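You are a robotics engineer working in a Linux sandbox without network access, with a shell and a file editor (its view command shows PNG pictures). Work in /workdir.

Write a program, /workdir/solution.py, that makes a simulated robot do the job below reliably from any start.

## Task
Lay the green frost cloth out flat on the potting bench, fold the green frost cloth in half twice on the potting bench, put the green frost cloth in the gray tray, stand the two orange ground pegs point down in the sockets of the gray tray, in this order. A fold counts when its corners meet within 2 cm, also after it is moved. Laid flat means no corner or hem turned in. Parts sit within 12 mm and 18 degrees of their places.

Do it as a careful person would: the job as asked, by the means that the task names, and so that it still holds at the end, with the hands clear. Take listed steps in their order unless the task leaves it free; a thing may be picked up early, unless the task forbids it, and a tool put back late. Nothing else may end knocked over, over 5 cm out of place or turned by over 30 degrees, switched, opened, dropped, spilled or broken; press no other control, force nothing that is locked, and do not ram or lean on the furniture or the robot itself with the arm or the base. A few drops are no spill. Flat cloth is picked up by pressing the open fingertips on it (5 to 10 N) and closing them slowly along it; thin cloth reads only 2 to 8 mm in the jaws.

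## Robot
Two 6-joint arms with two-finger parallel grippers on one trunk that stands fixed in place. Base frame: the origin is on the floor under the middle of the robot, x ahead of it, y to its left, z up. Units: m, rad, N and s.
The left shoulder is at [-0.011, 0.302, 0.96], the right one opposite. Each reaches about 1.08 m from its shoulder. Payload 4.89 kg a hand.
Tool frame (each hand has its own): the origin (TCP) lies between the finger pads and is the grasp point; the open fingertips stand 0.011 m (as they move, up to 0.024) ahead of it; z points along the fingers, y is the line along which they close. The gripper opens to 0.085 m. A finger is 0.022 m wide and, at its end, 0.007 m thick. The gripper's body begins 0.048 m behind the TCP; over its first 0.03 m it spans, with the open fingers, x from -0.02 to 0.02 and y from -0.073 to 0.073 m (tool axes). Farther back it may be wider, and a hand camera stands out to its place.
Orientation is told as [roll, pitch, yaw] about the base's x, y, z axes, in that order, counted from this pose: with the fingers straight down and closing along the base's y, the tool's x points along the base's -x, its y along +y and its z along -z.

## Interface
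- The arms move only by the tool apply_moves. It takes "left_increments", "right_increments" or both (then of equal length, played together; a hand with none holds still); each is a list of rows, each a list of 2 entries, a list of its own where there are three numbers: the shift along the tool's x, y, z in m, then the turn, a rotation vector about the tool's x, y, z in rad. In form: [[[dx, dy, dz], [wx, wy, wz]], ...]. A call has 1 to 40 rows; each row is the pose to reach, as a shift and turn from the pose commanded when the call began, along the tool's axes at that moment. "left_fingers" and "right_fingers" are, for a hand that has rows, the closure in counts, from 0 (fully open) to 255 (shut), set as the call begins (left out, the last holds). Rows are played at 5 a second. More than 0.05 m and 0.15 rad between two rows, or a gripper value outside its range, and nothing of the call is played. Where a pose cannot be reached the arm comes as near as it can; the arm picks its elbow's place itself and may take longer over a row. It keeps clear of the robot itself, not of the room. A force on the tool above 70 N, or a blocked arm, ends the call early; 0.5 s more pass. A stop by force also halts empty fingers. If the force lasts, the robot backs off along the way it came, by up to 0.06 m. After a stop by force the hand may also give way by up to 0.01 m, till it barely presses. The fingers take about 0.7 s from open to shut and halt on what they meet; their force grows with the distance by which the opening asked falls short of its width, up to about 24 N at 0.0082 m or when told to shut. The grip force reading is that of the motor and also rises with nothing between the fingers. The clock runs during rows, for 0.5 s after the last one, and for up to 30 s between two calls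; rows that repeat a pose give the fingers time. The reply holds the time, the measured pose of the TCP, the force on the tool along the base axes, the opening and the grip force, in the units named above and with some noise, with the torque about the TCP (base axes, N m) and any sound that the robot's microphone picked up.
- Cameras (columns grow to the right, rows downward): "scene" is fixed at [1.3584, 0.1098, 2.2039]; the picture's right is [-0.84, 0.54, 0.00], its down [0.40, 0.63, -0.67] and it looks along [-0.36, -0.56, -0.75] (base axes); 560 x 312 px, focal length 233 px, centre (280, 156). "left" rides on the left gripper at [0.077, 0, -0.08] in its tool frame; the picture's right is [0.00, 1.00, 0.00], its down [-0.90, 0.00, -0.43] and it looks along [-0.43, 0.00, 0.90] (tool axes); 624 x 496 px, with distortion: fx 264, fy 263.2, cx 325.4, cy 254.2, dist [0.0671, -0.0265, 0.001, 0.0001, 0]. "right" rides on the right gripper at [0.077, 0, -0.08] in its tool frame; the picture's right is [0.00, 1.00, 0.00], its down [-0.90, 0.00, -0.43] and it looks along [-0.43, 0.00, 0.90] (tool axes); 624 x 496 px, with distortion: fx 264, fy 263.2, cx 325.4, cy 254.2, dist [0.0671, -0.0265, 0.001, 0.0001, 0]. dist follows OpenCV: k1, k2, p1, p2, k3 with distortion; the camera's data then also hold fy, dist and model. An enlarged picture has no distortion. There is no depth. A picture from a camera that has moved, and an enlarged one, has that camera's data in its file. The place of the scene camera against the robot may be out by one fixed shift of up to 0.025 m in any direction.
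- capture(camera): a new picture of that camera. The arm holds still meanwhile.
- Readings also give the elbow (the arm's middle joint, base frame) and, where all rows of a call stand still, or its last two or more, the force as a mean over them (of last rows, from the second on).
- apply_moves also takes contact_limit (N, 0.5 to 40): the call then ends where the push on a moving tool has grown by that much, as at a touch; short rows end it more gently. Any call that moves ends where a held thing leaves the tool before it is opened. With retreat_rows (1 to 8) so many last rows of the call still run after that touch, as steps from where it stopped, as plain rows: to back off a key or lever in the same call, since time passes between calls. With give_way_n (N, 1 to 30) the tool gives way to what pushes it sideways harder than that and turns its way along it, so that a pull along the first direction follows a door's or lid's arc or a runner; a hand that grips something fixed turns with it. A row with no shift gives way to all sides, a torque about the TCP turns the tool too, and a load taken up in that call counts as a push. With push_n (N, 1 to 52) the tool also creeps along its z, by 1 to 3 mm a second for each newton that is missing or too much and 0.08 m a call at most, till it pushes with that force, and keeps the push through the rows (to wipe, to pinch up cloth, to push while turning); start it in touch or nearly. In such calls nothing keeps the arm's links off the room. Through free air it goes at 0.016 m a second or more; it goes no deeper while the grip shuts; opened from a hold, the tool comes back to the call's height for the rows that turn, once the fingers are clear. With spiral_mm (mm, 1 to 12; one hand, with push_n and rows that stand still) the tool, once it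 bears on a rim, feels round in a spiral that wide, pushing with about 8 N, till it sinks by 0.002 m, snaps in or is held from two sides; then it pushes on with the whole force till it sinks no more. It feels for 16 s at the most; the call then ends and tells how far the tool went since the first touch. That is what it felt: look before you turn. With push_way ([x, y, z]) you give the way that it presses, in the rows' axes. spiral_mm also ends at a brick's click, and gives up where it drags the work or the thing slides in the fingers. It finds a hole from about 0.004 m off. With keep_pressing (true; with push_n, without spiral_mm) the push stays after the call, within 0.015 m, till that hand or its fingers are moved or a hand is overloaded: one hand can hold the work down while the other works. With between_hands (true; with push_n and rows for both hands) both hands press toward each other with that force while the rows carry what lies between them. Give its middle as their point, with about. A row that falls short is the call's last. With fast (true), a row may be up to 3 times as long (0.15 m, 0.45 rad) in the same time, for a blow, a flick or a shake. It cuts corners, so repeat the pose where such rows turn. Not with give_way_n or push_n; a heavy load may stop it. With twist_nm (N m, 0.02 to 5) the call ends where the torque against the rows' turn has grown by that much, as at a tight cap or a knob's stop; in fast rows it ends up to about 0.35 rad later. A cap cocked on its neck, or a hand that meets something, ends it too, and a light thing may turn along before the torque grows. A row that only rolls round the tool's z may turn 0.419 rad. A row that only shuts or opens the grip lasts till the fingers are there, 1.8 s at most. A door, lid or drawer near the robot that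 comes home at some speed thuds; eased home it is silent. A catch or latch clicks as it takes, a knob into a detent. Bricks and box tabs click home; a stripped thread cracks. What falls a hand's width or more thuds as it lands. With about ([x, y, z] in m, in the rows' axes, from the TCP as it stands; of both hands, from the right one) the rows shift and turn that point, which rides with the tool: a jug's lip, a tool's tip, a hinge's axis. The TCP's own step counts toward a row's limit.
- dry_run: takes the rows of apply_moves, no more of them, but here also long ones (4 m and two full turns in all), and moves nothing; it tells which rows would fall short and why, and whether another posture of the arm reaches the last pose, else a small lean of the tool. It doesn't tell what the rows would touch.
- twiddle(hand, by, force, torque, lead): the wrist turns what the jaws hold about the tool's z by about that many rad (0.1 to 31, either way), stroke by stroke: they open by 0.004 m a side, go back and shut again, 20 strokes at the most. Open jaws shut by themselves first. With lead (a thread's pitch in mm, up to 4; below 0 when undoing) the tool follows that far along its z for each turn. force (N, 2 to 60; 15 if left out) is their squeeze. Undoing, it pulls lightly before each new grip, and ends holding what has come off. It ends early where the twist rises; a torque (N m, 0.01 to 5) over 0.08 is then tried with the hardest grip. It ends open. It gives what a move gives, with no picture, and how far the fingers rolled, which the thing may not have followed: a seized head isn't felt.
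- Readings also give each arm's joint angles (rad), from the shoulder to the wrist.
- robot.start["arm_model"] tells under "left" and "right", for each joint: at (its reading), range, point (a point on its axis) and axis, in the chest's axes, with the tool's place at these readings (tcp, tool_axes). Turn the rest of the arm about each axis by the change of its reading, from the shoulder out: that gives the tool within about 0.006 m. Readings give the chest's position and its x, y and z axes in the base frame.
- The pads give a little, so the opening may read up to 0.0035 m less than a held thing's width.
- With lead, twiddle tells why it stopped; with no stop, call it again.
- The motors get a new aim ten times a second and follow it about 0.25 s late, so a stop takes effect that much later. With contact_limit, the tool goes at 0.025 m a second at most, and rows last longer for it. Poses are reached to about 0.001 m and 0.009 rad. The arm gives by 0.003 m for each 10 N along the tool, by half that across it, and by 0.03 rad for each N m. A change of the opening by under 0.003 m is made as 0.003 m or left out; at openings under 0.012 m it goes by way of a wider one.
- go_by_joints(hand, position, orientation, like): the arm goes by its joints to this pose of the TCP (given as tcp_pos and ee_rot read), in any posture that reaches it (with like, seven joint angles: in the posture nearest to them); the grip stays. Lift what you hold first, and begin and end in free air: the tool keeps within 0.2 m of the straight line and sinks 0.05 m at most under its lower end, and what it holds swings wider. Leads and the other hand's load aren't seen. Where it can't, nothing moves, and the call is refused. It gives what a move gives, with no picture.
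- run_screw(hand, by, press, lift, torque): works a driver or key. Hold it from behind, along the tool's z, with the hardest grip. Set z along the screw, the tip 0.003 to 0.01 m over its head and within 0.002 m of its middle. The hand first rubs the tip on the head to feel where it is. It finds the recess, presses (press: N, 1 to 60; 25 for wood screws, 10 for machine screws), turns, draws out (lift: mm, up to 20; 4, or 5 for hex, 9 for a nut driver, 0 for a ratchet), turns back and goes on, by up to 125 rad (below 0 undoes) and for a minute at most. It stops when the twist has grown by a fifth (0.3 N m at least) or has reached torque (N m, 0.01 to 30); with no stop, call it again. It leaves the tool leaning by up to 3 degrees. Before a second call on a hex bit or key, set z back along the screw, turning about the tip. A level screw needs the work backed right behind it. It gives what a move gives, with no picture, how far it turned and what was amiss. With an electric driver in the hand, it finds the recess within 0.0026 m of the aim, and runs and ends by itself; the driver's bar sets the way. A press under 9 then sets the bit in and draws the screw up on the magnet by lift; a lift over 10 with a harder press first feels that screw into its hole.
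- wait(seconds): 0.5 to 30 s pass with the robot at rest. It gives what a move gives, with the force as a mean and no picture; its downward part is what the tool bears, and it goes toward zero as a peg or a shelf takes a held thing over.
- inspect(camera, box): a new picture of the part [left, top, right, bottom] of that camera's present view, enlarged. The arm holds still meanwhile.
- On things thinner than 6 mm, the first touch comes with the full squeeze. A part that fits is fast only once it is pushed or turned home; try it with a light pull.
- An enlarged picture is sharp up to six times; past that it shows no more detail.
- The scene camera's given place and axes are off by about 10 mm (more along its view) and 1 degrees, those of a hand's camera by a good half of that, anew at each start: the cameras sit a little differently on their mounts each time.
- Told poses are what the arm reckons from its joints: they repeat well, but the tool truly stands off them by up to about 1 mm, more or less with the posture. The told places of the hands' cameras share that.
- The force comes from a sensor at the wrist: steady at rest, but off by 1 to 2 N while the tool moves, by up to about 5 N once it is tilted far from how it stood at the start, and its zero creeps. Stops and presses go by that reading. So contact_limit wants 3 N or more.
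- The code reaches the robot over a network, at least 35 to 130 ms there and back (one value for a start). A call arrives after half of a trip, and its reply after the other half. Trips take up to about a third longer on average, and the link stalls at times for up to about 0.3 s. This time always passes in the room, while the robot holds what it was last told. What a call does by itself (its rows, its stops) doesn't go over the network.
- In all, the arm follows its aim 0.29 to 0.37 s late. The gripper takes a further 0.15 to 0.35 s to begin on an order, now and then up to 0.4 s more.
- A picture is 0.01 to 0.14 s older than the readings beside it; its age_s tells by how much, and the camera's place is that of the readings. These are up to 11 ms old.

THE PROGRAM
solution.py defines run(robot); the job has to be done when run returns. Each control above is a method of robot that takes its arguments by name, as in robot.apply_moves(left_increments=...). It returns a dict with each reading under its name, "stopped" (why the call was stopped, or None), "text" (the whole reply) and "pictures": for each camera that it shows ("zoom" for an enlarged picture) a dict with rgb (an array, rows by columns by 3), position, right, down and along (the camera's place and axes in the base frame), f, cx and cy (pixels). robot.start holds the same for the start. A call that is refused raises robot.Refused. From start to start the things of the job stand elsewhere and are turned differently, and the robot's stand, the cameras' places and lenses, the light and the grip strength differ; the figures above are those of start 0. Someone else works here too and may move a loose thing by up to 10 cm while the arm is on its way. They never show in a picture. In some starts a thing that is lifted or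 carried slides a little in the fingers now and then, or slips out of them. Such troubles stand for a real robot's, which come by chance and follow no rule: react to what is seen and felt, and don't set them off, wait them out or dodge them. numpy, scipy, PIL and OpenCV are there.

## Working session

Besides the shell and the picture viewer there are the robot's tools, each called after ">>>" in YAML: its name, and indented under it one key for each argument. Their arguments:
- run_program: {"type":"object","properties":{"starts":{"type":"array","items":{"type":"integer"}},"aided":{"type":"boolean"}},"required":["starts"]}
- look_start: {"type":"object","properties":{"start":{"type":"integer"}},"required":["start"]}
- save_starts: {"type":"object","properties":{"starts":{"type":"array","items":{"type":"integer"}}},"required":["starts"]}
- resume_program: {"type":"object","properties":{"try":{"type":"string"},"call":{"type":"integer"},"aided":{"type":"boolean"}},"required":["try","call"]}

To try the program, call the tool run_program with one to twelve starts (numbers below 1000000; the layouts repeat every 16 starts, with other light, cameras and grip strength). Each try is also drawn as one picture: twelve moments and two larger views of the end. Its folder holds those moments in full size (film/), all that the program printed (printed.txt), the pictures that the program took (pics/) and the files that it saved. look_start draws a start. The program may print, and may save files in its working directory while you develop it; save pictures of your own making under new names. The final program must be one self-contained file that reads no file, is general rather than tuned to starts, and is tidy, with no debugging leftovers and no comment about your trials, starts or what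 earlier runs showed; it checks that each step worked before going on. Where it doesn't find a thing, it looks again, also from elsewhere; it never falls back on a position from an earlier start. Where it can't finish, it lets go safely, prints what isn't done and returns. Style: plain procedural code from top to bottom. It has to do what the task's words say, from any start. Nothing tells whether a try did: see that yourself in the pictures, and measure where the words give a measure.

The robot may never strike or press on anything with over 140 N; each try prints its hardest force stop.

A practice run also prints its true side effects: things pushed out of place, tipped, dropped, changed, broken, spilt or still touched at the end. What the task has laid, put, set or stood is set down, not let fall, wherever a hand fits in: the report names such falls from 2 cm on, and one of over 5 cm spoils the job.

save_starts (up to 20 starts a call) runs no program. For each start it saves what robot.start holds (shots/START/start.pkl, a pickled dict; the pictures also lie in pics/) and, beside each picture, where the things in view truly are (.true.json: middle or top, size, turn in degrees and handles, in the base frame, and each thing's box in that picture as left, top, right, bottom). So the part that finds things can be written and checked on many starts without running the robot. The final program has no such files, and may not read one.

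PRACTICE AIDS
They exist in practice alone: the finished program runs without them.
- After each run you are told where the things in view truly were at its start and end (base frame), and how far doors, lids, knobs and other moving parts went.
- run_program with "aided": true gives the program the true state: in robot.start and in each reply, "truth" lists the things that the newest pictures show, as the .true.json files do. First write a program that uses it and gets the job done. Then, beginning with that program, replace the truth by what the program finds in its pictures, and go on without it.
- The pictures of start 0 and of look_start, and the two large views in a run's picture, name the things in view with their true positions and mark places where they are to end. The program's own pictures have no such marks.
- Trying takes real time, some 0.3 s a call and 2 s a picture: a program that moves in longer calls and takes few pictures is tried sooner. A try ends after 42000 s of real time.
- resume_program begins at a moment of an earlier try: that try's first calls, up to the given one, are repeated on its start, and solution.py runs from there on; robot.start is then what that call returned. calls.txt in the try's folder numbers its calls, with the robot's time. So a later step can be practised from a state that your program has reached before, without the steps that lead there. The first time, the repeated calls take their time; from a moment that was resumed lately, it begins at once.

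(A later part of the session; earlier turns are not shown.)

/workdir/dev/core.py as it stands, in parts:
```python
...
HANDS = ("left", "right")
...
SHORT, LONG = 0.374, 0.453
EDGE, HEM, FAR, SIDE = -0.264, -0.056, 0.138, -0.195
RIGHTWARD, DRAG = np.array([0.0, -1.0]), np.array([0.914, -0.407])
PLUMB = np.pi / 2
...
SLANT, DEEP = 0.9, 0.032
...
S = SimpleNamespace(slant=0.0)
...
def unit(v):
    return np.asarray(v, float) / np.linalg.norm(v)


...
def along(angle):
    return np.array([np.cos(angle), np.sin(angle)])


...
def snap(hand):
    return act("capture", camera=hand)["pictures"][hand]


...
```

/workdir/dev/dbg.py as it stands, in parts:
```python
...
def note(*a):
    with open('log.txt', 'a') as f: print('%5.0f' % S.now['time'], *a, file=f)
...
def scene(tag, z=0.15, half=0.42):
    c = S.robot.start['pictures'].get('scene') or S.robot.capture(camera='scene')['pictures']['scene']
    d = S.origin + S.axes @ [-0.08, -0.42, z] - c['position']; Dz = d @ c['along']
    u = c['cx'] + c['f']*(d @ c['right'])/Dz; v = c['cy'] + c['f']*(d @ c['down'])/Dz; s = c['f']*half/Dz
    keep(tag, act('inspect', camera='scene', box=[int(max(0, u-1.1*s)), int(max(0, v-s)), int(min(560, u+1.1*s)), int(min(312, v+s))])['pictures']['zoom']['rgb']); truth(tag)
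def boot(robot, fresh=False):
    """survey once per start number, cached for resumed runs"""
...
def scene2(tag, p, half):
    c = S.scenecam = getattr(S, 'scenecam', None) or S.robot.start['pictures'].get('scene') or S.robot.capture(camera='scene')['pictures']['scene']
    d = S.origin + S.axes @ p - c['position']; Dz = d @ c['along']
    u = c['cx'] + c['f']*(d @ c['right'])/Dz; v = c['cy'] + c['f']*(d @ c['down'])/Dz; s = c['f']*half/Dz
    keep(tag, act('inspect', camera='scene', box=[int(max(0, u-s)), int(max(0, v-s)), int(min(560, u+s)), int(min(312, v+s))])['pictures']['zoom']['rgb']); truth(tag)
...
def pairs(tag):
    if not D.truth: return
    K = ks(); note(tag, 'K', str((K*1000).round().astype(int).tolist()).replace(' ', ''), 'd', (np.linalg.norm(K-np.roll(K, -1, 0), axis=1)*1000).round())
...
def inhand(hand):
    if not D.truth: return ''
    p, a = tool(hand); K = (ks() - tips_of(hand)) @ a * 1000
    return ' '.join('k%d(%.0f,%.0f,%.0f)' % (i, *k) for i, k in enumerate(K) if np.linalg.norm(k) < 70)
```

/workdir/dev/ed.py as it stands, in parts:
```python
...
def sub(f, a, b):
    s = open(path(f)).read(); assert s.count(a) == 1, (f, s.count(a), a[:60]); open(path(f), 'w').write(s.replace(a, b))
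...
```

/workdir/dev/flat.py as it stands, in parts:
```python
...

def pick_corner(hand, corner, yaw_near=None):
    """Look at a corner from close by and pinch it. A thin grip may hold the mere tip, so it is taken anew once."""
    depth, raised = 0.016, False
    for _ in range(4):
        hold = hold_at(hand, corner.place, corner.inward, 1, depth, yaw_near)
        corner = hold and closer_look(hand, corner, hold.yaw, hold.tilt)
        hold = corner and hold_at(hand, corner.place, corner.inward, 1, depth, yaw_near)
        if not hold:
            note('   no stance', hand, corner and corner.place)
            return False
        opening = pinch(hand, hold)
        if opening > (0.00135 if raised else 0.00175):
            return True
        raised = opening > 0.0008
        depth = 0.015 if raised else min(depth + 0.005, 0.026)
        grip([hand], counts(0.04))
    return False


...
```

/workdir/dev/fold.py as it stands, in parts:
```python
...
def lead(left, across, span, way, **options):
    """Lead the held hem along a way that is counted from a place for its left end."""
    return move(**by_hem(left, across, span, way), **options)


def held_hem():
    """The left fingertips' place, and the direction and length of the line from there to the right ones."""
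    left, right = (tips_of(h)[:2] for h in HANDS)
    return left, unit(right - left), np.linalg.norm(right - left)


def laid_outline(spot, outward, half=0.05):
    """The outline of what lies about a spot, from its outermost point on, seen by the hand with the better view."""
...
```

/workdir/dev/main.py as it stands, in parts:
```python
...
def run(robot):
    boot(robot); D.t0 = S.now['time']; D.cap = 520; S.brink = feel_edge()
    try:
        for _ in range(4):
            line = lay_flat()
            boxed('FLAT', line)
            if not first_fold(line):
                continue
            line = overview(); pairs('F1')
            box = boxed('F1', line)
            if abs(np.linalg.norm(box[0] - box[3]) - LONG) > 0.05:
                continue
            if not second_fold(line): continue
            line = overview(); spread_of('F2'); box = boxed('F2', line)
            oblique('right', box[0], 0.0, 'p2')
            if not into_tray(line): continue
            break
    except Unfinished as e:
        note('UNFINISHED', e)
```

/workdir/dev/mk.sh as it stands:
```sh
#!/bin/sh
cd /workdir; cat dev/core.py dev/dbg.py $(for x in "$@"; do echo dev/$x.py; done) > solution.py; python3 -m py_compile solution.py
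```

```bash
cd /workdir; cat dev/dbg.py; cat dev/pegs.py; cat dev/s.sh dev/v.sh dev/ed.py dev/mock2.py
```

```text
# ---- development hooks
import os, re, time, pickle
T0 = time.time(); D = SimpleNamespace(k=0, truth=None)
N = int((re.findall(r'start(\d+)', os.getcwd()) or ['7'])[-1])
np.set_printoptions(suppress=True, linewidth=200)
def note(*a):
    with open('log.txt', 'a') as f: print('%5.0f' % S.now['time'], *a, file=f)
_act = act
def act(name, **args):
    r = _act(name, **args)
    for x in r.get('truth') or []:
        if x['name'] == 'green frost cloth': D.truth = x
    if r.get('stopped') and 'as much as was asked' not in r['stopped']: note('  STOP', r['stopped'][:110])
    D.text = r.get('text', '')
    return r
_move = move
def move(*a, **k):
    ok = _move(*a, **k)
    if not ok and not S.now['stopped']: note('  SHORT', {h: (tool(h)[0].round(2), np.array(k[h][-1])) for h in HANDS if h in k}, [l for l in D.text.split('\n') if 'row' in l or 'reach' in l][:2])
    return ok
def ks():
    return np.array([to_bench(p) for p in D.truth['own_corners']])
def truth(tag=''):
    if D.truth: note(tag, 'open', D.truth['lies_open'], str((ks()*1000).round().astype(int).tolist()).replace(' ', ''))
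def keep(tag, rgb):
    D.k += 1; cv2.imwrite('%02d_%s.jpg' % (D.k, tag), rgb[..., ::-1], [cv2.IMWRITE_JPEG_QUALITY, 90])
def shown(tag, view, line=None, marks=()):
    im = view.rgb.copy(); c = lambda p: tuple(((np.array(p[:2])-view.corner)/view.cell).round().astype(int))
    if D.truth:
        for i, q in enumerate(ks()): cv2.circle(im, c(q), 7, (255, 255, 0), 2)
    for q in marks: cv2.drawMarker(im, c(q), (255, 0, 0), cv2.MARKER_CROSS, 16, 2)
    if tag.startswith('over'): im = im[40:-40, 20:-110]; truth(tag)
    keep(tag, im.transpose(1, 0, 2)[::-1, ::-1].copy())
def scene(tag, z=0.15, half=0.42):
    c = S.robot.start['pictures'].get('scene') or S.robot.capture(camera='scene')['pictures']['scene']
    d = S.origin + S.axes @ [-0.08, -0.42, z] - c['position']; Dz = d @ c['along']
    u = c['cx'] + c['f']*(d @ c['right'])/Dz; v = c['cy'] + c['f']*(d @ c['down'])/Dz; s = c['f']*half/Dz
    keep(tag, act('inspect', camera='scene', box=[int(max(0, u-1.1*s)), int(max(0, v-s)), int(min(560, u+1.1*s)), int(min(312, v+s))])['pictures']['zoom']['rgb']); truth(tag)
def boot(robot, fresh=False):
    """survey once per start number, cached for resumed runs"""
    f = '/workdir/dev/cal/%d.pkl' % N
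    if os.path.exists(f) and not fresh:
        c = pickle.load(open(f, 'rb')); S.robot = robot; S.now = robot.start if 'left_tcp_pos' in robot.start else robot.wait(seconds=0.5)
        S.lens, S.fix, S.mount = c['lens'], c['fix'], c['mount']; set_frame(c['origin'], c['yaw'])
    else:
        if 'left' not in robot.start.get('pictures', {}):
            robot.start['pictures'] = {h: robot.capture(camera=h)['pictures'][h] for h in HANDS + ('scene',)}
        wake(robot); survey(); cache()
def cache():
    note('frame', S.origin.round(4), np.degrees(heading(S.axes[:, 0])).round(2))
    os.makedirs('/workdir/dev/cal', exist_ok=True)
    pickle.dump(dict(lens=S.lens, fix=S.fix, mount=S.mount, origin=S.origin, yaw=heading(S.axes[:, 0])), open('/workdir/dev/cal/%d.pkl' % N, 'wb'))
def exp():
    n = int(open('/workdir/dev/exp.txt').read()); open('/workdir/dev/exp.txt', 'w').write(str(n+1)); return n
def tips(hand, i=None):
    act('inspect', camera=hand, box=[255, 265, 395, 376])
    K = ks() - tool(hand)[0]; near = np.argsort(np.linalg.norm(K, axis=1))[:2]
    note(hand, 'open', S.now[hand+'_opening'], {int(i): (K[i]*1000).round().astype(int).tolist() for i in near if np.linalg.norm(K[i]) < 0.08})
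def scene2(tag, p, half):
    c = S.scenecam = getattr(S, 'scenecam', None) or S.robot.start['pictures'].get('scene') or S.robot.capture(camera='scene')['pictures']['scene']
    d = S.origin + S.axes @ p - c['position']; Dz = d @ c['along']
    u = c['cx'] + c['f']*(d @ c['right'])/Dz; v = c['cy'] + c['f']*(d @ c['down'])/Dz; s = c['f']*half/Dz
    keep(tag, act('inspect', camera='scene', box=[int(max(0, u-s)), int(max(0, v-s)), int(min(560, u+s)), int(min(312, v+s))])['pictures']['zoom']['rgb']); truth(tag)
def near(hand):
    if not D.truth: return ''
    K = np.linalg.norm(ks() - tool(hand)[0], axis=1); return 'k%d %.0f' % (K.argmin(), K.min()*1000)
def pairs(tag):
    if not D.truth: return
    K = ks(); note(tag, 'K', str((K*1000).round().astype(int).tolist()).replace(' ', ''), 'd', (np.linalg.norm(K-np.roll(K, -1, 0), axis=1)*1000).round())
def look(hand, p, half=0.06, tag='z', h=0.17, z=0.002):
    move(**{hand: [lift(hand, 0.12), eye_pose(hand, (p[0], p[1], h), 0.0, -0.2)]}, fingers=0, settle=1)
    v = zoom(hand, p[:2], half, z, cell=half / 150); shown(tag, v); return v
def spread_of(tag):
    if not D.truth: return
    K = ks(); note(tag, 'K', str((K*1000).round().astype(int).tolist()).replace(' ', ''), 'max3 %.0f max2 %.0f' % (cdist(K, K).max()*1000, cdist(K[:, :2], K[:, :2]).max()*1000))
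def inhand(hand):
    if not D.truth: return ''
    p, a = tool(hand); K = (ks() - tips_of(hand)) @ a * 1000
    return ' '.join('k%d(%.0f,%.0f,%.0f)' % (i, *k) for i, k in enumerate(K) if np.linalg.norm(k) < 70)


# -------------------------------------------------------------------- pegs

PEG = 0.096


def neck_of(peg):
    return peg.place - (PEG / 2 - 0.033) * peg.way


def peg_grip(hand, peg, height, slant=0.6, skew=0.0):
    """The pose that takes a lying peg just under its head, the fingers slanting toward its point."""
    bearing = bearing_to(hand, peg.place)
    yaw = bearing + np.clip(wrap(heading(-peg.way) + skew - bearing), -2.7, 2.7)
    return standing(neck_of(peg), height, 0.014, yaw, -slant, 0.0)


def draw_clear(hand, peg, tray):
    """If a peg lies too near the tray for the fingers, draw it away; True if so."""
    turn = np.array([along(tray.yaw), along(tray.yaw + np.pi / 2)])
    neck = turn @ (neck_of(peg) - tray.middle)
    away = neck - np.clip(neck, (-0.143, -0.122), (0.143, 0.122))
    lack = (0.07 if away[0] < 0 else 0.045) - np.linalg.norm(away)
    if lack < 0 or not away.any():
        return False
    way = unit(away) @ turn
    slide(hand, neck_of(peg), (lack + 0.014) * way, along(heading(way) + np.pi / 2), 0.035)
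    return True


def pick_peg(hand, peg, tray):
    """Look at a peg from close by and grip it; tells how it slants in the tool, or None."""
    above = eye_pose(hand, (*peg.place, 0.24), peg_grip(hand, peg, 0.0)[3], -0.25)
    move(**{hand: [lift(hand, 0.15), above]}, fingers=counts(0.036), settle=1)
    view = zoom(hand, peg.place, 0.08, 0.025, 0.0006)
    shown('peg', view)
    peg = min(pegs_in(view), key=lambda p: np.linalg.norm(p.place - peg.place), default=None)
    if peg is None or draw_clear(hand, peg, tray):
        return None
    stances = [(slant, skew) for skew in (0.0, 0.2, -0.2, 0.4, -0.4, 0.55, -0.55) for slant in (0.6, 0.5, 0.75)]
    stance = next((s for s in stances if within_reach(hand, peg_grip(hand, peg, 0.01, *s))
                   and can_go(hand, *(peg_grip(hand, peg, z, *s) for z in (0.09, 0.01)))), None)
    if stance is None:
        note('peg no stance', hand, peg.place.round(3), peg.way.round(2))
        return None
    move(**{hand: [peg_grip(hand, peg, z, *stance) for z in (0.09, 0.06)]})
    move(**{hand: [peg_grip(hand, peg, -0.01, *stance)]}, step=0.01, options={"contact_limit": 4})
    level = tool(hand)[0][2] - peg_grip(hand, peg, 0.0, *stance)[2]
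    rise(hand, [0.0025, 0.0025])
    if level < 0.021:
        grip([hand], 255)
    note('peg grip', hand, stance, peg.place.round(3), peg.way.round(2), 'level %.4f' % level, S.now[hand + "_opening"])
    held = 0.008 < S.now[hand + "_opening"] < 0.018
    rise(hand, [0.0] * 3 * (not held) + [0.01, 0.04, 0.08], **{hand + "_fingers": 255 if held else counts(0.036)})
    return stance[0] if holds(hand) else None


def peg_point(slant):
    """Where the point of a peg that is held at a slant is, in the tool's axes."""
    return np.array([-0.007, 0, 0.021]) + 0.071 * np.array([np.cos(slant), 0, np.sin(slant)])


def peg_upright(socket, height, yaw, slant):
    """The pose that has the held peg upright, its point at a height over a socket."""
    return (*(np.array([*socket, height]) - attitude(yaw, np.pi / 2 - slant) @ peg_point(slant)), yaw, np.pi / 2 - slant, 0.0)


def slant_seen(hand, slant):
    """The held peg's slant as the hand's camera shows it, which differs if it has slid round in the fingers."""
    place, axes = tool(hand)
    slants = np.arange(slant - 0.4, 1.7, 0.01)
    points = place + np.array([[peg_point(s) + [0, y, 0] for y in np.linspace(-0.003, 0.003, 7)] for s in slants]) @ axes.T
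    picture = snap(hand); keep('hand', picture['rgb'])
    rgb = cv2.remap(np.ascontiguousarray(picture["rgb"]), project(picture, S.fix[hand], points).astype(np.float32), None, cv2.INTER_LINEAR)
    orange = orange_of(SimpleNamespace(rgb=rgb, shown=1)).max(1)
    seen = slants[np.argmax(orange > max(0.45, (orange[:5].mean() + orange.max()) / 2))]
    note('slant', slant, seen)
    return seen - np.clip(seen - slant, -0.06, 0.06)


def seat_peg(hand, slant, socket):
    """Bring the held peg upright over a socket, lower it till it rests there and let it go."""
    yaws = np.arange(-3, 17) / 10
    spans = np.array([arm_span(hand, np.array(p[:3]), attitude(*p[3:]))[0] for p in (peg_upright(socket, 0.0, y, slant) for y in yaws)])
    yaw = yaws[np.argmin(np.abs(yaws) + 100 * np.maximum(0, np.abs(spans - 0.53) - 0.24))]
    move(**{hand: [lift(hand, 0.2), peg_upright(socket, RIM + 0.08, yaw, slant)]})
    for _ in range(3):
        move(**{hand: [peg_upright(socket, RIM + 0.03, yaw, slant)]}, settle=1)
        if not holds(hand):
            return
        slant = slant_seen(hand, slant)
        rings = [(merit - 3 * np.linalg.norm(place - socket), *place) for place, merit in rings_in(zoom(hand, socket, 0.06, RIM, 0.0006))
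                 if merit > 0.75]
        note('ring', yaw, rings and (np.array(max(rings)[1:]) - socket).round(4))
        socket = np.array(max(rings)[1:]) if rings else socket
        move(**{hand: [peg_upright(socket, RIM + 0.02, yaw, slant)]})
        move(**{hand: [peg_upright(socket, 0.0, yaw, slant)]}, step=0.01, options={"contact_limit": 4})
        place, axes = tool(hand)
        note('seated', (place + axes @ peg_point(slant)).round(4), S.now[hand + "_opening"])
        if (place + axes @ peg_point(slant))[2] < RIM - 0.025:
            break
    grip([hand], counts(0.045))
    move(**{hand: [(*(place - 0.05 * axes[:, 2]),), (None, None, 0.22, None, 0.3)]})


def look_at_kit(sockets, wide):
    """The sockets that are still empty, and the pegs that lie about."""
    park("right")
    middle = np.mean(sockets, axis=0)
    eye, half = ((middle[0] - 0.07, middle[1] - 0.1, 0.55), 0.45) if wide else ((middle[0] - 0.1, middle[1], 0.36), 0.24)
    move(left=[lift("left", 0.2), eye_pose("left", eye, 0.0, -0.1)], fingers=0, settle=1)
    picture = enlarged("left", middle, half, 0.025)
    heads = [orange_of(top_view(picture, S.fix["left"], socket, 0.016, 0.1, 0.001)) for socket in sockets]
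    view = top_view(picture, S.fix["left"], middle, half, 0.025, 0.001); shown('kit', view)
    note('heads', [(head > 0.5).mean().round(2) for head in heads])
    return [socket for socket, head in zip(sockets, heads) if (head > 0.5).mean() < 0.12], pegs_in(view)


def hands_for(peg):
    """The hands that may take a peg, the one that does so with more ease first."""
    def hardship(hand):
        poses = [peg_grip(hand, peg, height) for height in (0.0, 0.15)]
        return (max(arm_span(hand, np.array(pose[:3]), attitude(*pose[3:]))[0] for pose in poses) - 0.77
                + any(clearance({hand: pose, other(hand): parked(other(hand))}) < 0.2 for pose in poses))

    hands = sorted(HANDS, key=lambda hand: max(hardship(hand), 0))
    return hands[:1 + (hardship(hands[1]) < 0.06)]


def stand_pegs():
    park("right")
    tray, pegs, misses = find_tray(), True, 0
    for _ in range(14):
        empty, pegs = look_at_kit(tray.sockets, wide=not pegs)
        if not empty:
            return
        if pegs:
            peg = sorted(pegs, key=lambda p: -p.place[1])[misses // 4 % len(pegs)]
            hand = (hands_for(peg) * 2)[misses // 2 % 2]
            park(other(hand))
            slant = pick_peg(hand, peg, tray)
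            misses = 0 if slant else misses + 1
            if slant:
                seat_peg(hand, slant, empty[0])
    raise Unfinished("the pegs do not both stand in the sockets")
#!/bin/sh
# s.sh RUN starts... : one-line story per start
r=$1; shift; for s in "$@"; do echo "== $s"; grep -E "${P:-gather|pinch|span|STOP|slide|area|turn out|FLAT|F1|F2|tray|UNFIN|PEGS|SHORT|no stance}" /workdir/runs/${r}_start$s/log.txt | grep -vE "${X:-zzzz}" | sed -E 's/np.float64//g; s/array//g; s/ +/ /g; s/gather /g/; s/pinch //; s/ \[[-0-9, ]*\] 0\./ 0./; s/STOP stopped in row [0-9]+ //; s/the held thing left.*/lost/; s/the force on the tool.*/FORCE/; s/left/L/g; s/right/R/g; s/0\.00/./g; s/span (0\.[0-9]+).*/SPAN \1/; s/slide .*/slide/; s/turn out .*/plough/; s/, /,/g; s/ 0\.0[0-9]+ / /; s/area 0/A/; s/box [^ ]* //; s/SHORT.*row [0-9]+: (.{25}).*/SHORT \1/' | cut -c1-${W:-110} | tr -d '\n' | sed -E 's/ ([0-9]+) ([A-Za-z(])/;\1 \2/g'; echo; done
#!/bin/sh
# v.sh RUNGLOB pattern cols height : equal-height montage
cd /workdir; python3 - "$@" <<'P'
import sys, glob, re, os, cv2, numpy as np
run, pat, cols, H = sys.argv[1], sys.argv[2], int(sys.argv[3]), int(sys.argv[4])
ds = sorted(glob.glob('runs/%s_start*' % run), key=lambda d: (d[:8], int(re.search(r'start(\d+)', d).group(1))))
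if len(sys.argv) > 5: ds = [d for d in ds if re.search(r'start(\d+)', d).group(1) in sys.argv[5].split(',')]
rows = []
for d in ds:
    ims = []
    for f in sorted(glob.glob(d+'/*.jpg')):
        if re.search(pat, os.path.basename(f)):
            im = cv2.imread(f); im = cv2.resize(im, (im.shape[1]*H//im.shape[0], H), interpolation=cv2.INTER_AREA)
            cv2.putText(im, d[5:8]+'/'+f.split('_start')[1][:-4], (3, 13), 0, 0.42, (0, 255, 255), 1); ims.append(im)
    rows.append(ims)
if cols < 0: rows = [sum(rows, [])]; cols = -cols
rows = [np.hstack(r[i:i+cols]) for r in rows for i in range(0, len(r), cols)]
W = max(r.shape[1] for r in rows)
out = np.vstack([np.pad(r, ((0, 0), (0, W-r.shape[1]), (0, 0))) for r in rows]); cv2.imwrite('dev/m.png', out); print(out.shape)
P
def path(f): return f if '/' in f else '/workdir/dev/%s.py' % f
def sub(f, a, b):
    s = open(path(f)).read(); assert s.count(a) == 1, (f, s.count(a), a[:60]); open(path(f), 'w').write(s.replace(a, b))
def cut(f, start, end, new):
    s = open(path(f)).read(); i = s.index(start); j = s.index(end, i) if end else len(s); open(path(f), 'w').write(s[:i] + new + s[j:])
exec(open('/workdir/dev/mock.py').read().split("if __name__")[0])
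snap = lambda h: {'rgb': 0}
fold0 = fold
oblique = lambda *a: None
can_go = lambda *a: True
slide0 = slide
def slide(hand, start, shift):
    slide0(hand, start, shift); G.poly = [np.array(G.poly[1]) + shift if i == 1 else p for i, p in enumerate(G.poly)]
draw0 = draw_on
def draw_on(span, length, width, c, skew):
    a, h = along(skew - np.pi / 2) * width, along(skew) * length / 2
    G.poly = [c, c + h, c + h + a, c + a]; return draw0(span, length, width, c, skew)
for n in map(int, sys.argv[1:]):
    begin(n); D.thick = 0; r = []
    note = lambda *a: r.append(' '.join(map(str, a))) if re.search('no stance|unseen|scoop$' + '|by' * (len(sys.argv) < 4), str(a[0])) else None
    import re
    G.poly = rect(-0.22, 0.154, -0.633, -0.18); line = overview(); G.bad = {}; G.spans = [0.425]; r.append(first_fold(line))
    line = overview(); G.spans = [0.16]; r.append(second_fold(line))
    D.thick = 1; r.append(into_tray(overview()))
    report(n, re.sub(r' +', ' ', str(r)))
```

```bash
cd /workdir; sed -i 's/for _ in range(4):\n            line = lay_flat/XX/' dev/main.py; python3 - <<'E'
exec(open('dev/ed.py').read())
sub('main', "for _ in range(4):", "for _ in range(1):")
E
dev/mk.sh flat fold main
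```

```text
(no output)
```

>>> resume_program:
  try: "071_start14"
  call: 104
  aided: true

```text
start 14: the program ran to its end; ended at 372 s after 103 calls; force stops 0; side effects: frost cloth is still touched; picture: runs/078_start14/film.png
truly, at the start (base frame, m): green frost cloth middle [0.789, -0.185, 0.828], its own corners [[0.78, -0.066, 0.801], [0.687, -0.142, 0.816], [0.849, -0.288, 0.807], [0.803, -0.12, 0.839]], 16% lying open; potting bench top [1.11, 0.41, 0.8], turned -90.0 degrees; gray tray top [0.864, 0.25, 0.817], turned -90.0 degrees; orange ground peg middle [0.637, 0.318, 0.82], turned 180.0 degrees; orange ground peg middle [0.637, 0.182, 0.82], turned 0.0 degrees; frost kit board middle [0.812, 0.25, 0.806], turned -90.0 degrees; gray tray middle [0.851, 0.25, 0.838], turned -90.0 degrees
truly, at the end (base frame, m): green frost cloth middle [0.741, -0.038, 0.831], its own corners [[0.795, -0.013, 0.979], [0.798, -0.01, 0.978], [0.597, 0.053, 0.803], [0.595, 0.06, 0.801]], 25% lying open; potting bench top [1.11, 0.41, 0.8], turned -90.0 degrees; gray tray top [0.864, 0.25, 0.817], turned -90.0 degrees; orange ground peg middle [0.637, 0.318, 0.82], turned 180.0 degrees; orange ground peg middle [0.637, 0.182, 0.82], turned 0.0 degrees; gray tray middle [0.851, 0.25, 0.838], turned -90.0 degrees; frost kit board middle [0.812, 0.25, 0.806], turned -90.0 degrees; small spray bottle middle [0.92, -0.535, 0.912], turned 110.0 degrees
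truly, parts that move: small spray bottle trigger turns from 0 (shut) to 20 (open) degrees: -0 at the start, -0 to -0 on the way, -0 at the end
```

```bash
cd /workdir; cat runs/078_start14/log.txt | cut -c1-230; ls runs/078_start14
```

```text
  220 brink -0.2849 [-1.1, -0.3, 0.2]
  228 over open 1.0 [[176,-191,1],[-192,-198,14],[-191,-646,1],[176,-637,19]]
  228 area 1.00 gaps [5, 5, 3, 4] dent 4 T 1.0
  228 FLAT box [[-197,-191],[178,-189],[182,-644],[-192,-645]] sides [375. 454. 373. 455.] gaps [5, 5, 3, 4] dent 4 area 0.999
  237    pinch right 0.016 0.0015 k2 21
  246    pinch right 0.015 0.0019 k2 7
  256    slide [-0.168 -0.219] [-0.113 -0.018] [2.5, 0.3, 3.9]
  258    scoop left [-0.313 -0.24 ] -0.38 depth 0.018 0.9 0.0
  258    before K [[48,-150,1],[-313,-241,3],[-182,-636,30],[148,-587,19]] d [372. 417. 334. 450.]
  274    scooped 0.0015 k1(0,0,-18)
  285 span 0.422 [(0.0015, 'k1 7', 90), (0.0019, 'k2 7', -90)] [-0.4, 1.3, -0.9]
  285 hang open 0.05 [[-172,-204,113],[-170,-188,485],[-170,-636,484],[-149,-642,128]]
  293    by left 466 84 [-0.078 -0.177  0.329] [-0.3512 -0.7059]
  293    by right 139 319 [-0.038 -0.641  0.326] [-0.2659 -0.6735]
  293 pull 0.221 lag 0.008 [-0.1  1. ]
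  293    at K [[-305,-230,-37],[-83,-186,214],[-39,-630,212],[-267,-675,1]] d [337. 446. 314. 448.]
  294    by left 471 83 [-0.071 -0.177  0.327] [-0.2621 -0.6723]
  294    by right 131 317 [-0.029 -0.639  0.327] [-0.263  -0.6729]
  294 pull 0.229 lag 0.005 [-0.1  1. ]
  294    at K [[-307,-229,-30],[-75,-187,213],[-30,-629,213],[-264,-675,1]] d [338. 445. 319. 449.]
  296    by left 474 83 [-0.065 -0.176  0.328] [-0.2568 -0.6712]
  296    by right 123 320 [-0.026 -0.638  0.326] [-0.2562 -0.6724]
  296 pull 0.234 lag -0.002 [-0.1  1. ]
  296    at K [[-312,-230,-24],[-70,-186,213],[-25,-628,212],[-258,-674,1]] d [341. 445. 318. 448.]
  299    by right 219 261 [-0.15  -0.643  0.26 ] [-0.2567 -0.6724]
  299    by left 492 264 [-0.217 -0.208  0.257] [-0.3034 -0.2254]
  299 low [-0.3034 -0.2254] [-0.2567 -0.6724]
  299 look K [[-308,-228,-10],[-191,-219,145],[-143,-650,146],[-258,-674,1]] d [194. 434. 187. 449.]
  302 tips [-0.29  -0.239  0.014] [-0.242 -0.649  0.014] depth 0.018
  302 rel open 0.49 [[-308,-228,-10],[-301,-230,26],[-240,-649,31],[-258,-674,1]]
  302    in k0(2,32,-0) k1(2,0,-18) | k2(1,0,-17) k3(-5,-30,13)
  314 over open 0.49 [[-308,-228,-9],[-306,-231,9],[-265,-673,3],[-258,-675,1]]
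  314 F1 K [[-308,-228,-9],[-306,-231,9],[-265,-673,3],[-258,-675,1]] d [ 18. 444.   8. 450.]
  314 F1 box [[-305,-225],[-125,-210],[-83,-649],[-270,-678]] sides [181. 441. 190. 455.] gaps [2, 3, 0, 10] dent 15 area 0.480
  321    scoop left [-0.311 -0.228] -0.68 depth 0.019 0.9 0.0
  321    before K [[-308,-228,-9],[-306,-231,9],[-265,-673,3],[-258,-675,1]] d [ 18. 444.   8. 450.]
  334    scooped 0.0022 k0(0,1,-18) k1(-1,-0,-19)
  344    pinch right 0.021 0.0015 k1 162
  355 hang open 0.05 [[-200,-235,498],[-201,-233,497],[-201,-197,49],[-168,-193,54]]
  355 span 0.163 [(0.0022, 'k0(-2,0,-18) k1(-0,-1,-18)'), (0.0011, '')]
  363    by left 121 93 [-0.119 -0.087  0.299] [-0.1831 -0.4907]
  363    by right 148 325 [-0.022 -0.384  0.405] [-0.2852 -0.3861]
  363 pull 0.249 lag 0.020 [0.38 0.93]
  363    at K [[-77,-197,293],[-79,-195,292],[-305,-212,-71],[-286,-205,-74]] d [  3. 428.  20. 422.]
  364    by left 109 91 [-0.109 -0.083  0.3  ] [-0.1824 -0.4532]
  364    by right 130 328 [-0.015 -0.381  0.406] [-0.2842 -0.3866]
  364 pull 0.261 lag 0.020 [0.34 0.94]
  364    at K [[-65,-193,293],[-66,-191,292],[-309,-212,-56],[-287,-205,-58]] d [  2. 424.  23. 415.]
  365    by left 98 90 [-0.097 -0.08   0.3  ] [-0.2835 -0.3842]
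  365    by right 115 331 [-0.007 -0.377  0.406] [-0.2852 -0.3844]
  365 pull 0.273 lag 0.020 [0.37 0.93]
  365    at K [[-54,-190,293],[-55,-188,292],[-309,-211,-46],[-287,-207,-50]] d [  2. 423.  23. 415.]
  367    by left 90 94 [-0.086 -0.076  0.301] [-0.2883 -0.3804]
  367    by right 96 340 [ 0.002 -0.373  0.405] [-0.2976 -0.3818]
  367 pull 0.285 lag 0.020 [0.45 0.89]
  367    at K [[-43,-185,294],[-44,-184,293],[-309,-205,-27],[-287,-203,-36]] d [  2. 415.  24. 410.]
  368    by left 78 92 [-0.074 -0.072  0.299] [-0.262  -0.3802]
  368    by right 72 345 [ 0.011 -0.371  0.404] [-0.2604 -0.3789]
  368 pull 0.297 lag -0.124 [0.38 0.92]
  368    at K [[-31,-181,293],[-33,-180,292],[-284,-202,3],[-287,-195,1]] d [  2. 383.   8. 388.]
  372   STOP stopped in row 14 (right hand): the held thing left the tool; the commanded pose is now the measured one
01_over.jpg
02_close.jpg
03_close.jpg
04_close.jpg
05_hang.jpg
06_low.jpg
07_low.jpg
08_low.jpg
09_low.jpg
10_low.jpg
11_low.jpg
12_low.jpg
13_low.jpg
14_rel.jpg
15_over.jpg
16_close.jpg
17_close.jpg
18_hang.jpg
19_low.jpg
20_low.jpg
21_low.jpg
22_low.jpg
23_low.jpg
24_low.jpg
25_low.jpg
26_low.jpg
27_low.jpg
28_low.jpg
calls.txt
film
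film.png
log.txt
pics
printed.txt
solution.py
```

```bash
cd /workdir; dev/v.sh 078 '14_|15_|16_|17_|18_|19_|20_|27_|28_' 5 330
```

```text
(660, 2201, 3)
```

View /workdir/dev/m.png

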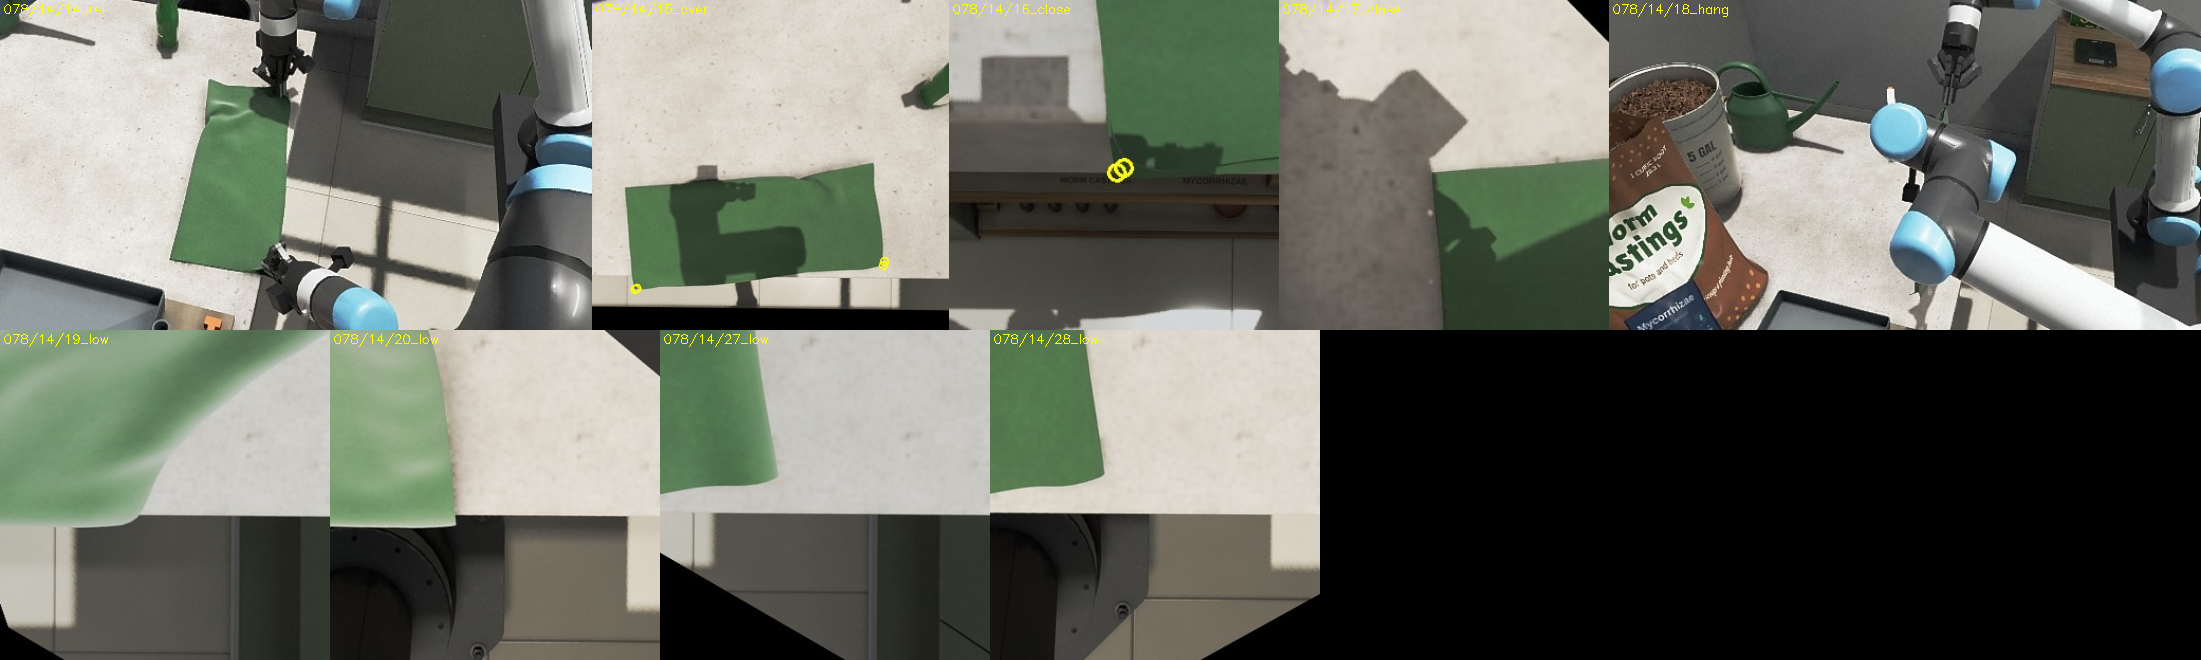

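```bash
cd /workdir; awk '{print substr($0,1,110)}' runs/078_start14/calls.txt | sed -n '150,185p'; grep -h "pinch right 0.02[16]" runs/07[3-7]_start14/log.txt | head; grep -h -A1 "hang open" runs/07[5-7]_start14/log.txt | cut -c1-200
```

```text
150 294.4 s inspect
151 294.5 s inspect
152 295.7 s apply_moves
153 295.8 s inspect
154 295.9 s inspect
155 298.9 s apply_moves
156 298.9 s inspect
157 299.0 s inspect
158 302.2 s apply_moves
159 302.2 s capture
160 302.3 s inspect
161 303.8 s apply_moves
162 305.6 s apply_moves
163 307.1 s apply_moves
164 308.8 s apply_moves
165 312.1 s apply_moves
166 314.5 s apply_moves
167 314.6 s inspect
168 316.6 s apply_moves
169 320.7 s apply_moves
170 320.7 s inspect
171 320.8 s dry_run
172 324.9 s apply_moves
173 327.7 s apply_moves
174 330.0 s apply_moves
175 331.1 s apply_moves
176 332.2 s apply_moves
177 333.3 s apply_moves
178 334.5 s apply_moves
179 337.2 s apply_moves
180 337.3 s inspect
181 339.1 s apply_moves
182 340.7 s apply_moves
183 341.7 s apply_moves
184 343.6 s apply_moves
185 346.4 s apply_moves
  331    pinch right 0.021 0.0019 k1 155
  321    pinch right 0.021 0.0022 k1 144
  327    pinch right 0.021 0.003 k1 160
  345    pinch right 0.021 0.0019 k1 162
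  266 hang open 0.09 [[-159,-176,127],[-170,-192,484],[-170,-619,487],[-149,-610,129]]
  274    by left 463 69 [-0.083 -0.184  0.328] [-0.2727 -0.6555]
--
  337 hang open 0.06 [[-200,-231,499],[-201,-228,493],[-202,-224,52],[-168,-213,55]]
  345    by left 137 115 [-0.015 -0.116  0.299] [-0.2656 -0.3843]
--
  284 hang open 0.06 [[-168,-201,113],[-169,-189,487],[-170,-636,483],[-143,-633,130]]
  292    by left 463 65 [-0.079 -0.177  0.328] [-0.2631 -0.671 ]
--
  356 hang open 0.05 [[-200,-236,497],[-201,-235,494],[-198,-204,45],[-173,-201,53]]
  356 span 0.164 [(0.0022, 'k0(-3,0,-16) k1(-0,-1,-15)'), (0.0019, '')]
--
  503 hang open 0.27 [[-153,-638,441],[-243,-549,223],[-170,-207,475],[-193,-201,494]]
  517 over open 0.48 [[-306,-619,-12],[-80,-512,13],[-271,-193,52],[-292,-186,71]]
--
  536 hang open 0.06 [[-145,-233,35],[-117,-241,51],[-174,-215,475],[-147,-200,488]]
  545 away open 0.36 [[-222,-216,7],[-185,-234,1],[46,-224,92],[73,-206,103]]
--
  602 hang open 0.16 [[-166,-661,359],[-134,-581,308],[-207,-186,387],[-193,-241,260]]
  616 over open 0.36 [[-205,-642,2],[-149,-560,16],[-247,-172,1],[-167,-224,1]]
--
  636 hang open 0.11 [[-185,-396,52],[-118,-359,172],[-107,-283,436],[-158,-338,461]]
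  644 away open 0.27 [[-205,-423,2],[-14,-360,1],[107,-277,30],[57,-334,68]]
--
  728 hang open 0.16 [[-168,-783,494],[-174,-535,251],[-170,-196,480],[-178,-453,240]]
  742 over open 0.32 [[-230,-739,26],[-131,-524,16],[-269,-190,57],[-104,-433,1]]
--
  764 hang open 0.07 [[-202,-569,43],[-168,-226,48],[-174,-210,480],[-166,-533,456]]
  773 away open 0.7 [[-232,-585,10],[-242,-219,1],[47,-224,98],[43,-530,82]]
--
  823 hang open 0.05 [[-170,-567,479],[-172,-210,474],[-162,-196,36],[-179,-556,53]]
  839 over open 0.81 [[-334,-517,-116],[-295,-204,50],[57,-204,1],[30,-565,1]]
--
  861 hang open 0.07 [[-180,-227,115],[-170,-211,472],[-169,-593,474],[-147,-645,156]]
  870 away open 0.7 [[-230,-198,3],[48,-204,90],[52,-569,91],[-134,-605,1]]
```

```bash
cd /workdir; python3 - <<'E'
exec(open('dev/ed.py').read())
sub('flat', '''def pick_corner(hand, corner, yaw_near=None):
    """Look at a corner from close by and pinch it. A thin grip may hold the mere tip, so it is taken anew once."""
    depth, raised = 0.016, False
''', '''def pick_corner(hand, corner, yaw_near=None, depth=0.016):
    """Look at a corner from close by and pinch it. A thin grip may hold the mere tip, so it is taken anew once."""
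    raised = False
''')
E
cat > dev/x25.py <<'E'


def run(robot):
    boot(robot); S.brink = -0.2849; S.depth = 0.019
    closed = SimpleNamespace(place=np.array([-0.125, -0.21]), inward=unit([-1, -1]))
    note(pick_corner("right", closed, -0.8, 0.021))
    S.turn, S.slant = {h: 0.0 for h in HANDS}, SLANT
    left, across, span = held_hem()
    lead(left + [0.03, 0.0], along(-0.6), span, [(0.0, 0.15, 2.2)], step=0.04)
    left, top = np.array([-0.2, SIDE - 0.05]), [(0.0, LONG + 0.03, PLUMB)]
    lead(left, RIGHTWARD, span, top)
    lead(left, RIGHTWARD, SHORT / 2 - 0.02, top, step=0.0008, options={"contact_limit": 3})
    span = held_hem()[2] - 0.003
    scene('hang', 0.25, 0.42); note('span %.3f' % span, [(S.now[h + '_opening'], inhand(h)) for h in HANDS])
    edge = np.array([S.brink, SIDE - 0.06])
    for over in (0.028, 0.04):
        drop = LONG - S.depth / np.sqrt(2) - over
        lead(edge, RIGHTWARD, span, [(S.aim['left'][0] - S.brink, LONG + 0.03, PLUMB), (-0.04, LONG + 0.02, PLUMB)], settle=5)
        for st in ([(-0.04, drop, PLUMB)], [(0.0, drop, PLUMB), (0.05, drop - 0.008, PLUMB), (0.09, drop - 0.025, PLUMB)], [(0.15, drop - 0.062, PLUMB)],
                   [(0.2, drop - 0.11, PLUMB), (0.23, drop - 0.145, PLUMB)], [(0.24, drop - 0.145, PLUMB)], [(0.19, 0.185, 1.3), (0.11, 0.153, 0.8)]):
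            lead(edge, RIGHTWARD, span, st, step=0.02, settle=1)
            snap('right'); pairs('%.3f %s' % (over, np.round(st[-1][:2], 3)))
        laid_outline(edge + [-0.02, -0.17], np.array([-1, -1.0]), 0.06); laid_outline(edge + [-0.02, 0.02], np.array([-1, 1.0]), 0.06)
        scene2('lay', [-0.2, -0.33, 0.05], 0.2)
E
dev/mk.sh flat fold x25
```

```text
(no output)
```

>>> resume_program:
  try: "078_start14"
  call: 178
  aided: true

```text
start 14: the program ran to its end; ended at 386 s after 48 calls; force stops 0; side effects: frost cloth is still touched; picture: runs/079_start14/film.png
truly, at the start (base frame, m): green frost cloth middle [0.789, -0.185, 0.828], its own corners [[0.78, -0.066, 0.801], [0.687, -0.142, 0.816], [0.849, -0.288, 0.807], [0.803, -0.12, 0.839]], 16% lying open; potting bench top [1.11, 0.41, 0.8], turned -90.0 degrees; gray tray top [0.864, 0.25, 0.817], turned -90.0 degrees; orange ground peg middle [0.637, 0.318, 0.82], turned 180.0 degrees; orange ground peg middle [0.637, 0.182, 0.82], turned 0.0 degrees; frost kit board middle [0.812, 0.25, 0.806], turned -90.0 degrees; gray tray middle [0.851, 0.25, 0.838], turned -90.0 degrees
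truly, at the end (base frame, m): green frost cloth middle [0.681, -0.081, 0.834], its own corners [[0.69, 0.0, 0.967], [0.692, 0.003, 0.965], [0.561, -0.016, 0.75], [0.579, 0.01, 0.747]], 26% lying open; potting bench top [1.11, 0.41, 0.8], turned -90.0 degrees; gray tray top [0.864, 0.25, 0.817], turned -90.0 degrees; orange ground peg middle [0.637, 0.318, 0.82], turned 180.0 degrees; orange ground peg middle [0.637, 0.182, 0.82], turned 0.0 degrees; frost kit board middle [0.812, 0.25, 0.806], turned -90.0 degrees; gray tray middle [0.851, 0.25, 0.838], turned -90.0 degrees; small spray bottle middle [0.92, -0.535, 0.912], turned 110.0 degrees
```

```bash
cd /workdir; cat runs/079_start14/log.txt | cut -c1-200
```

```text
  344    pinch right 0.021 0.0019 k1 159
  344 True
  352 hang open 0.07 [[-200,-237,498],[-201,-234,496],[-200,-276,47],[-178,-247,49]]
  352 span 0.144 [(0.0022, 'k0(-2,-0,-18) k1(1,-1,-18)'), (0.0019, '')]
  356 0.028 [-0.04   0.412] K [[-325,-245,426],[-326,-242,424],[-327,-280,-26],[-303,-252,-22]] d [  4. 452.  37. 449.]
  359 0.028 [0.09  0.387] K [[-195,-244,401],[-196,-242,399],[-300,-270,-34],[-287,-243,-37]] d [  3. 446.  30. 448.]
  361 0.028 [0.15 0.35] K [[-134,-244,364],[-135,-242,362],[-304,-267,-33],[-287,-243,-37]] d [  3. 430.  30. 429.]
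  363 0.028 [0.23  0.267] K [[-56,-244,281],[-57,-242,280],[-307,-266,-31],[-287,-243,-36]] d [  2. 400.  31. 392.]
  364 0.028 [0.24  0.267] K [[-45,-245,281],[-46,-242,279],[-307,-266,-31],[-287,-243,-36]] d [  4. 406.  31. 399.]
  368 0.028 [0.11  0.153] K [[-176,-249,168],[-173,-246,166],[-306,-266,-31],[-287,-243,-36]] d [  5. 239.  30. 232.]
  368    by left 271 261 [-0.124 -0.145  0.189] [-0.3644 -0.485 ]
  368    by right 178 273 [-0.181 -0.42   0.279] [-0.2911 -0.4248]
  368    by left 107 220 [-0.124 -0.145  0.189] [-0.2839 -0.238 ]
  368    by right 290 151 [-0.181 -0.42   0.279] [-0.2861 -0.2389]
  368 lay open 0.25 [[-176,-249,168],[-173,-246,166],[-306,-266,-31],[-287,-243,-36]]
  374 0.040 [-0.04  0.4 ] K [[-326,-244,414],[-327,-242,413],[-321,-276,-37],[-296,-245,-33]] d [  2. 451.  40. 448.]
  377 0.040 [0.09  0.375] K [[-195,-244,389],[-195,-241,387],[-302,-271,-44],[-287,-243,-45]] d [  4. 445.  32. 444.]
  378 0.040 [0.15  0.338] K [[-136,-245,352],[-137,-242,350],[-303,-267,-53],[-287,-239,-54]] d [  4. 437.  32. 433.]
  381 0.040 [0.23  0.255] K [[-55,-244,269],[-56,-241,267],[-305,-267,-51],[-287,-239,-53]] d [  4. 405.  33. 397.]
  382 0.040 [0.24  0.255] K [[-46,-245,269],[-47,-242,267],[-305,-265,-50],[-287,-239,-53]] d [  4. 409.  32. 402.]
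  385 0.040 [0.11  0.153] K [[-176,-250,167],[-174,-247,165],[-305,-265,-50],[-287,-239,-53]] d [  4. 252.  32. 247.]
  385    by left 271 262 [-0.125 -0.145  0.189] [-0.3644 -0.485 ]
  385    by right 180 274 [-0.181 -0.419  0.279] [-0.2866 -0.4232]
  385    by left 107 220 [-0.125 -0.145  0.189] [-0.2836 -0.2337]
  385    by right 291 152 [-0.181 -0.419  0.279] [-0.2862 -0.2373]
  385 lay open 0.26 [[-176,-250,167],[-174,-247,165],[-305,-265,-50],[-287,-239,-53]]
```

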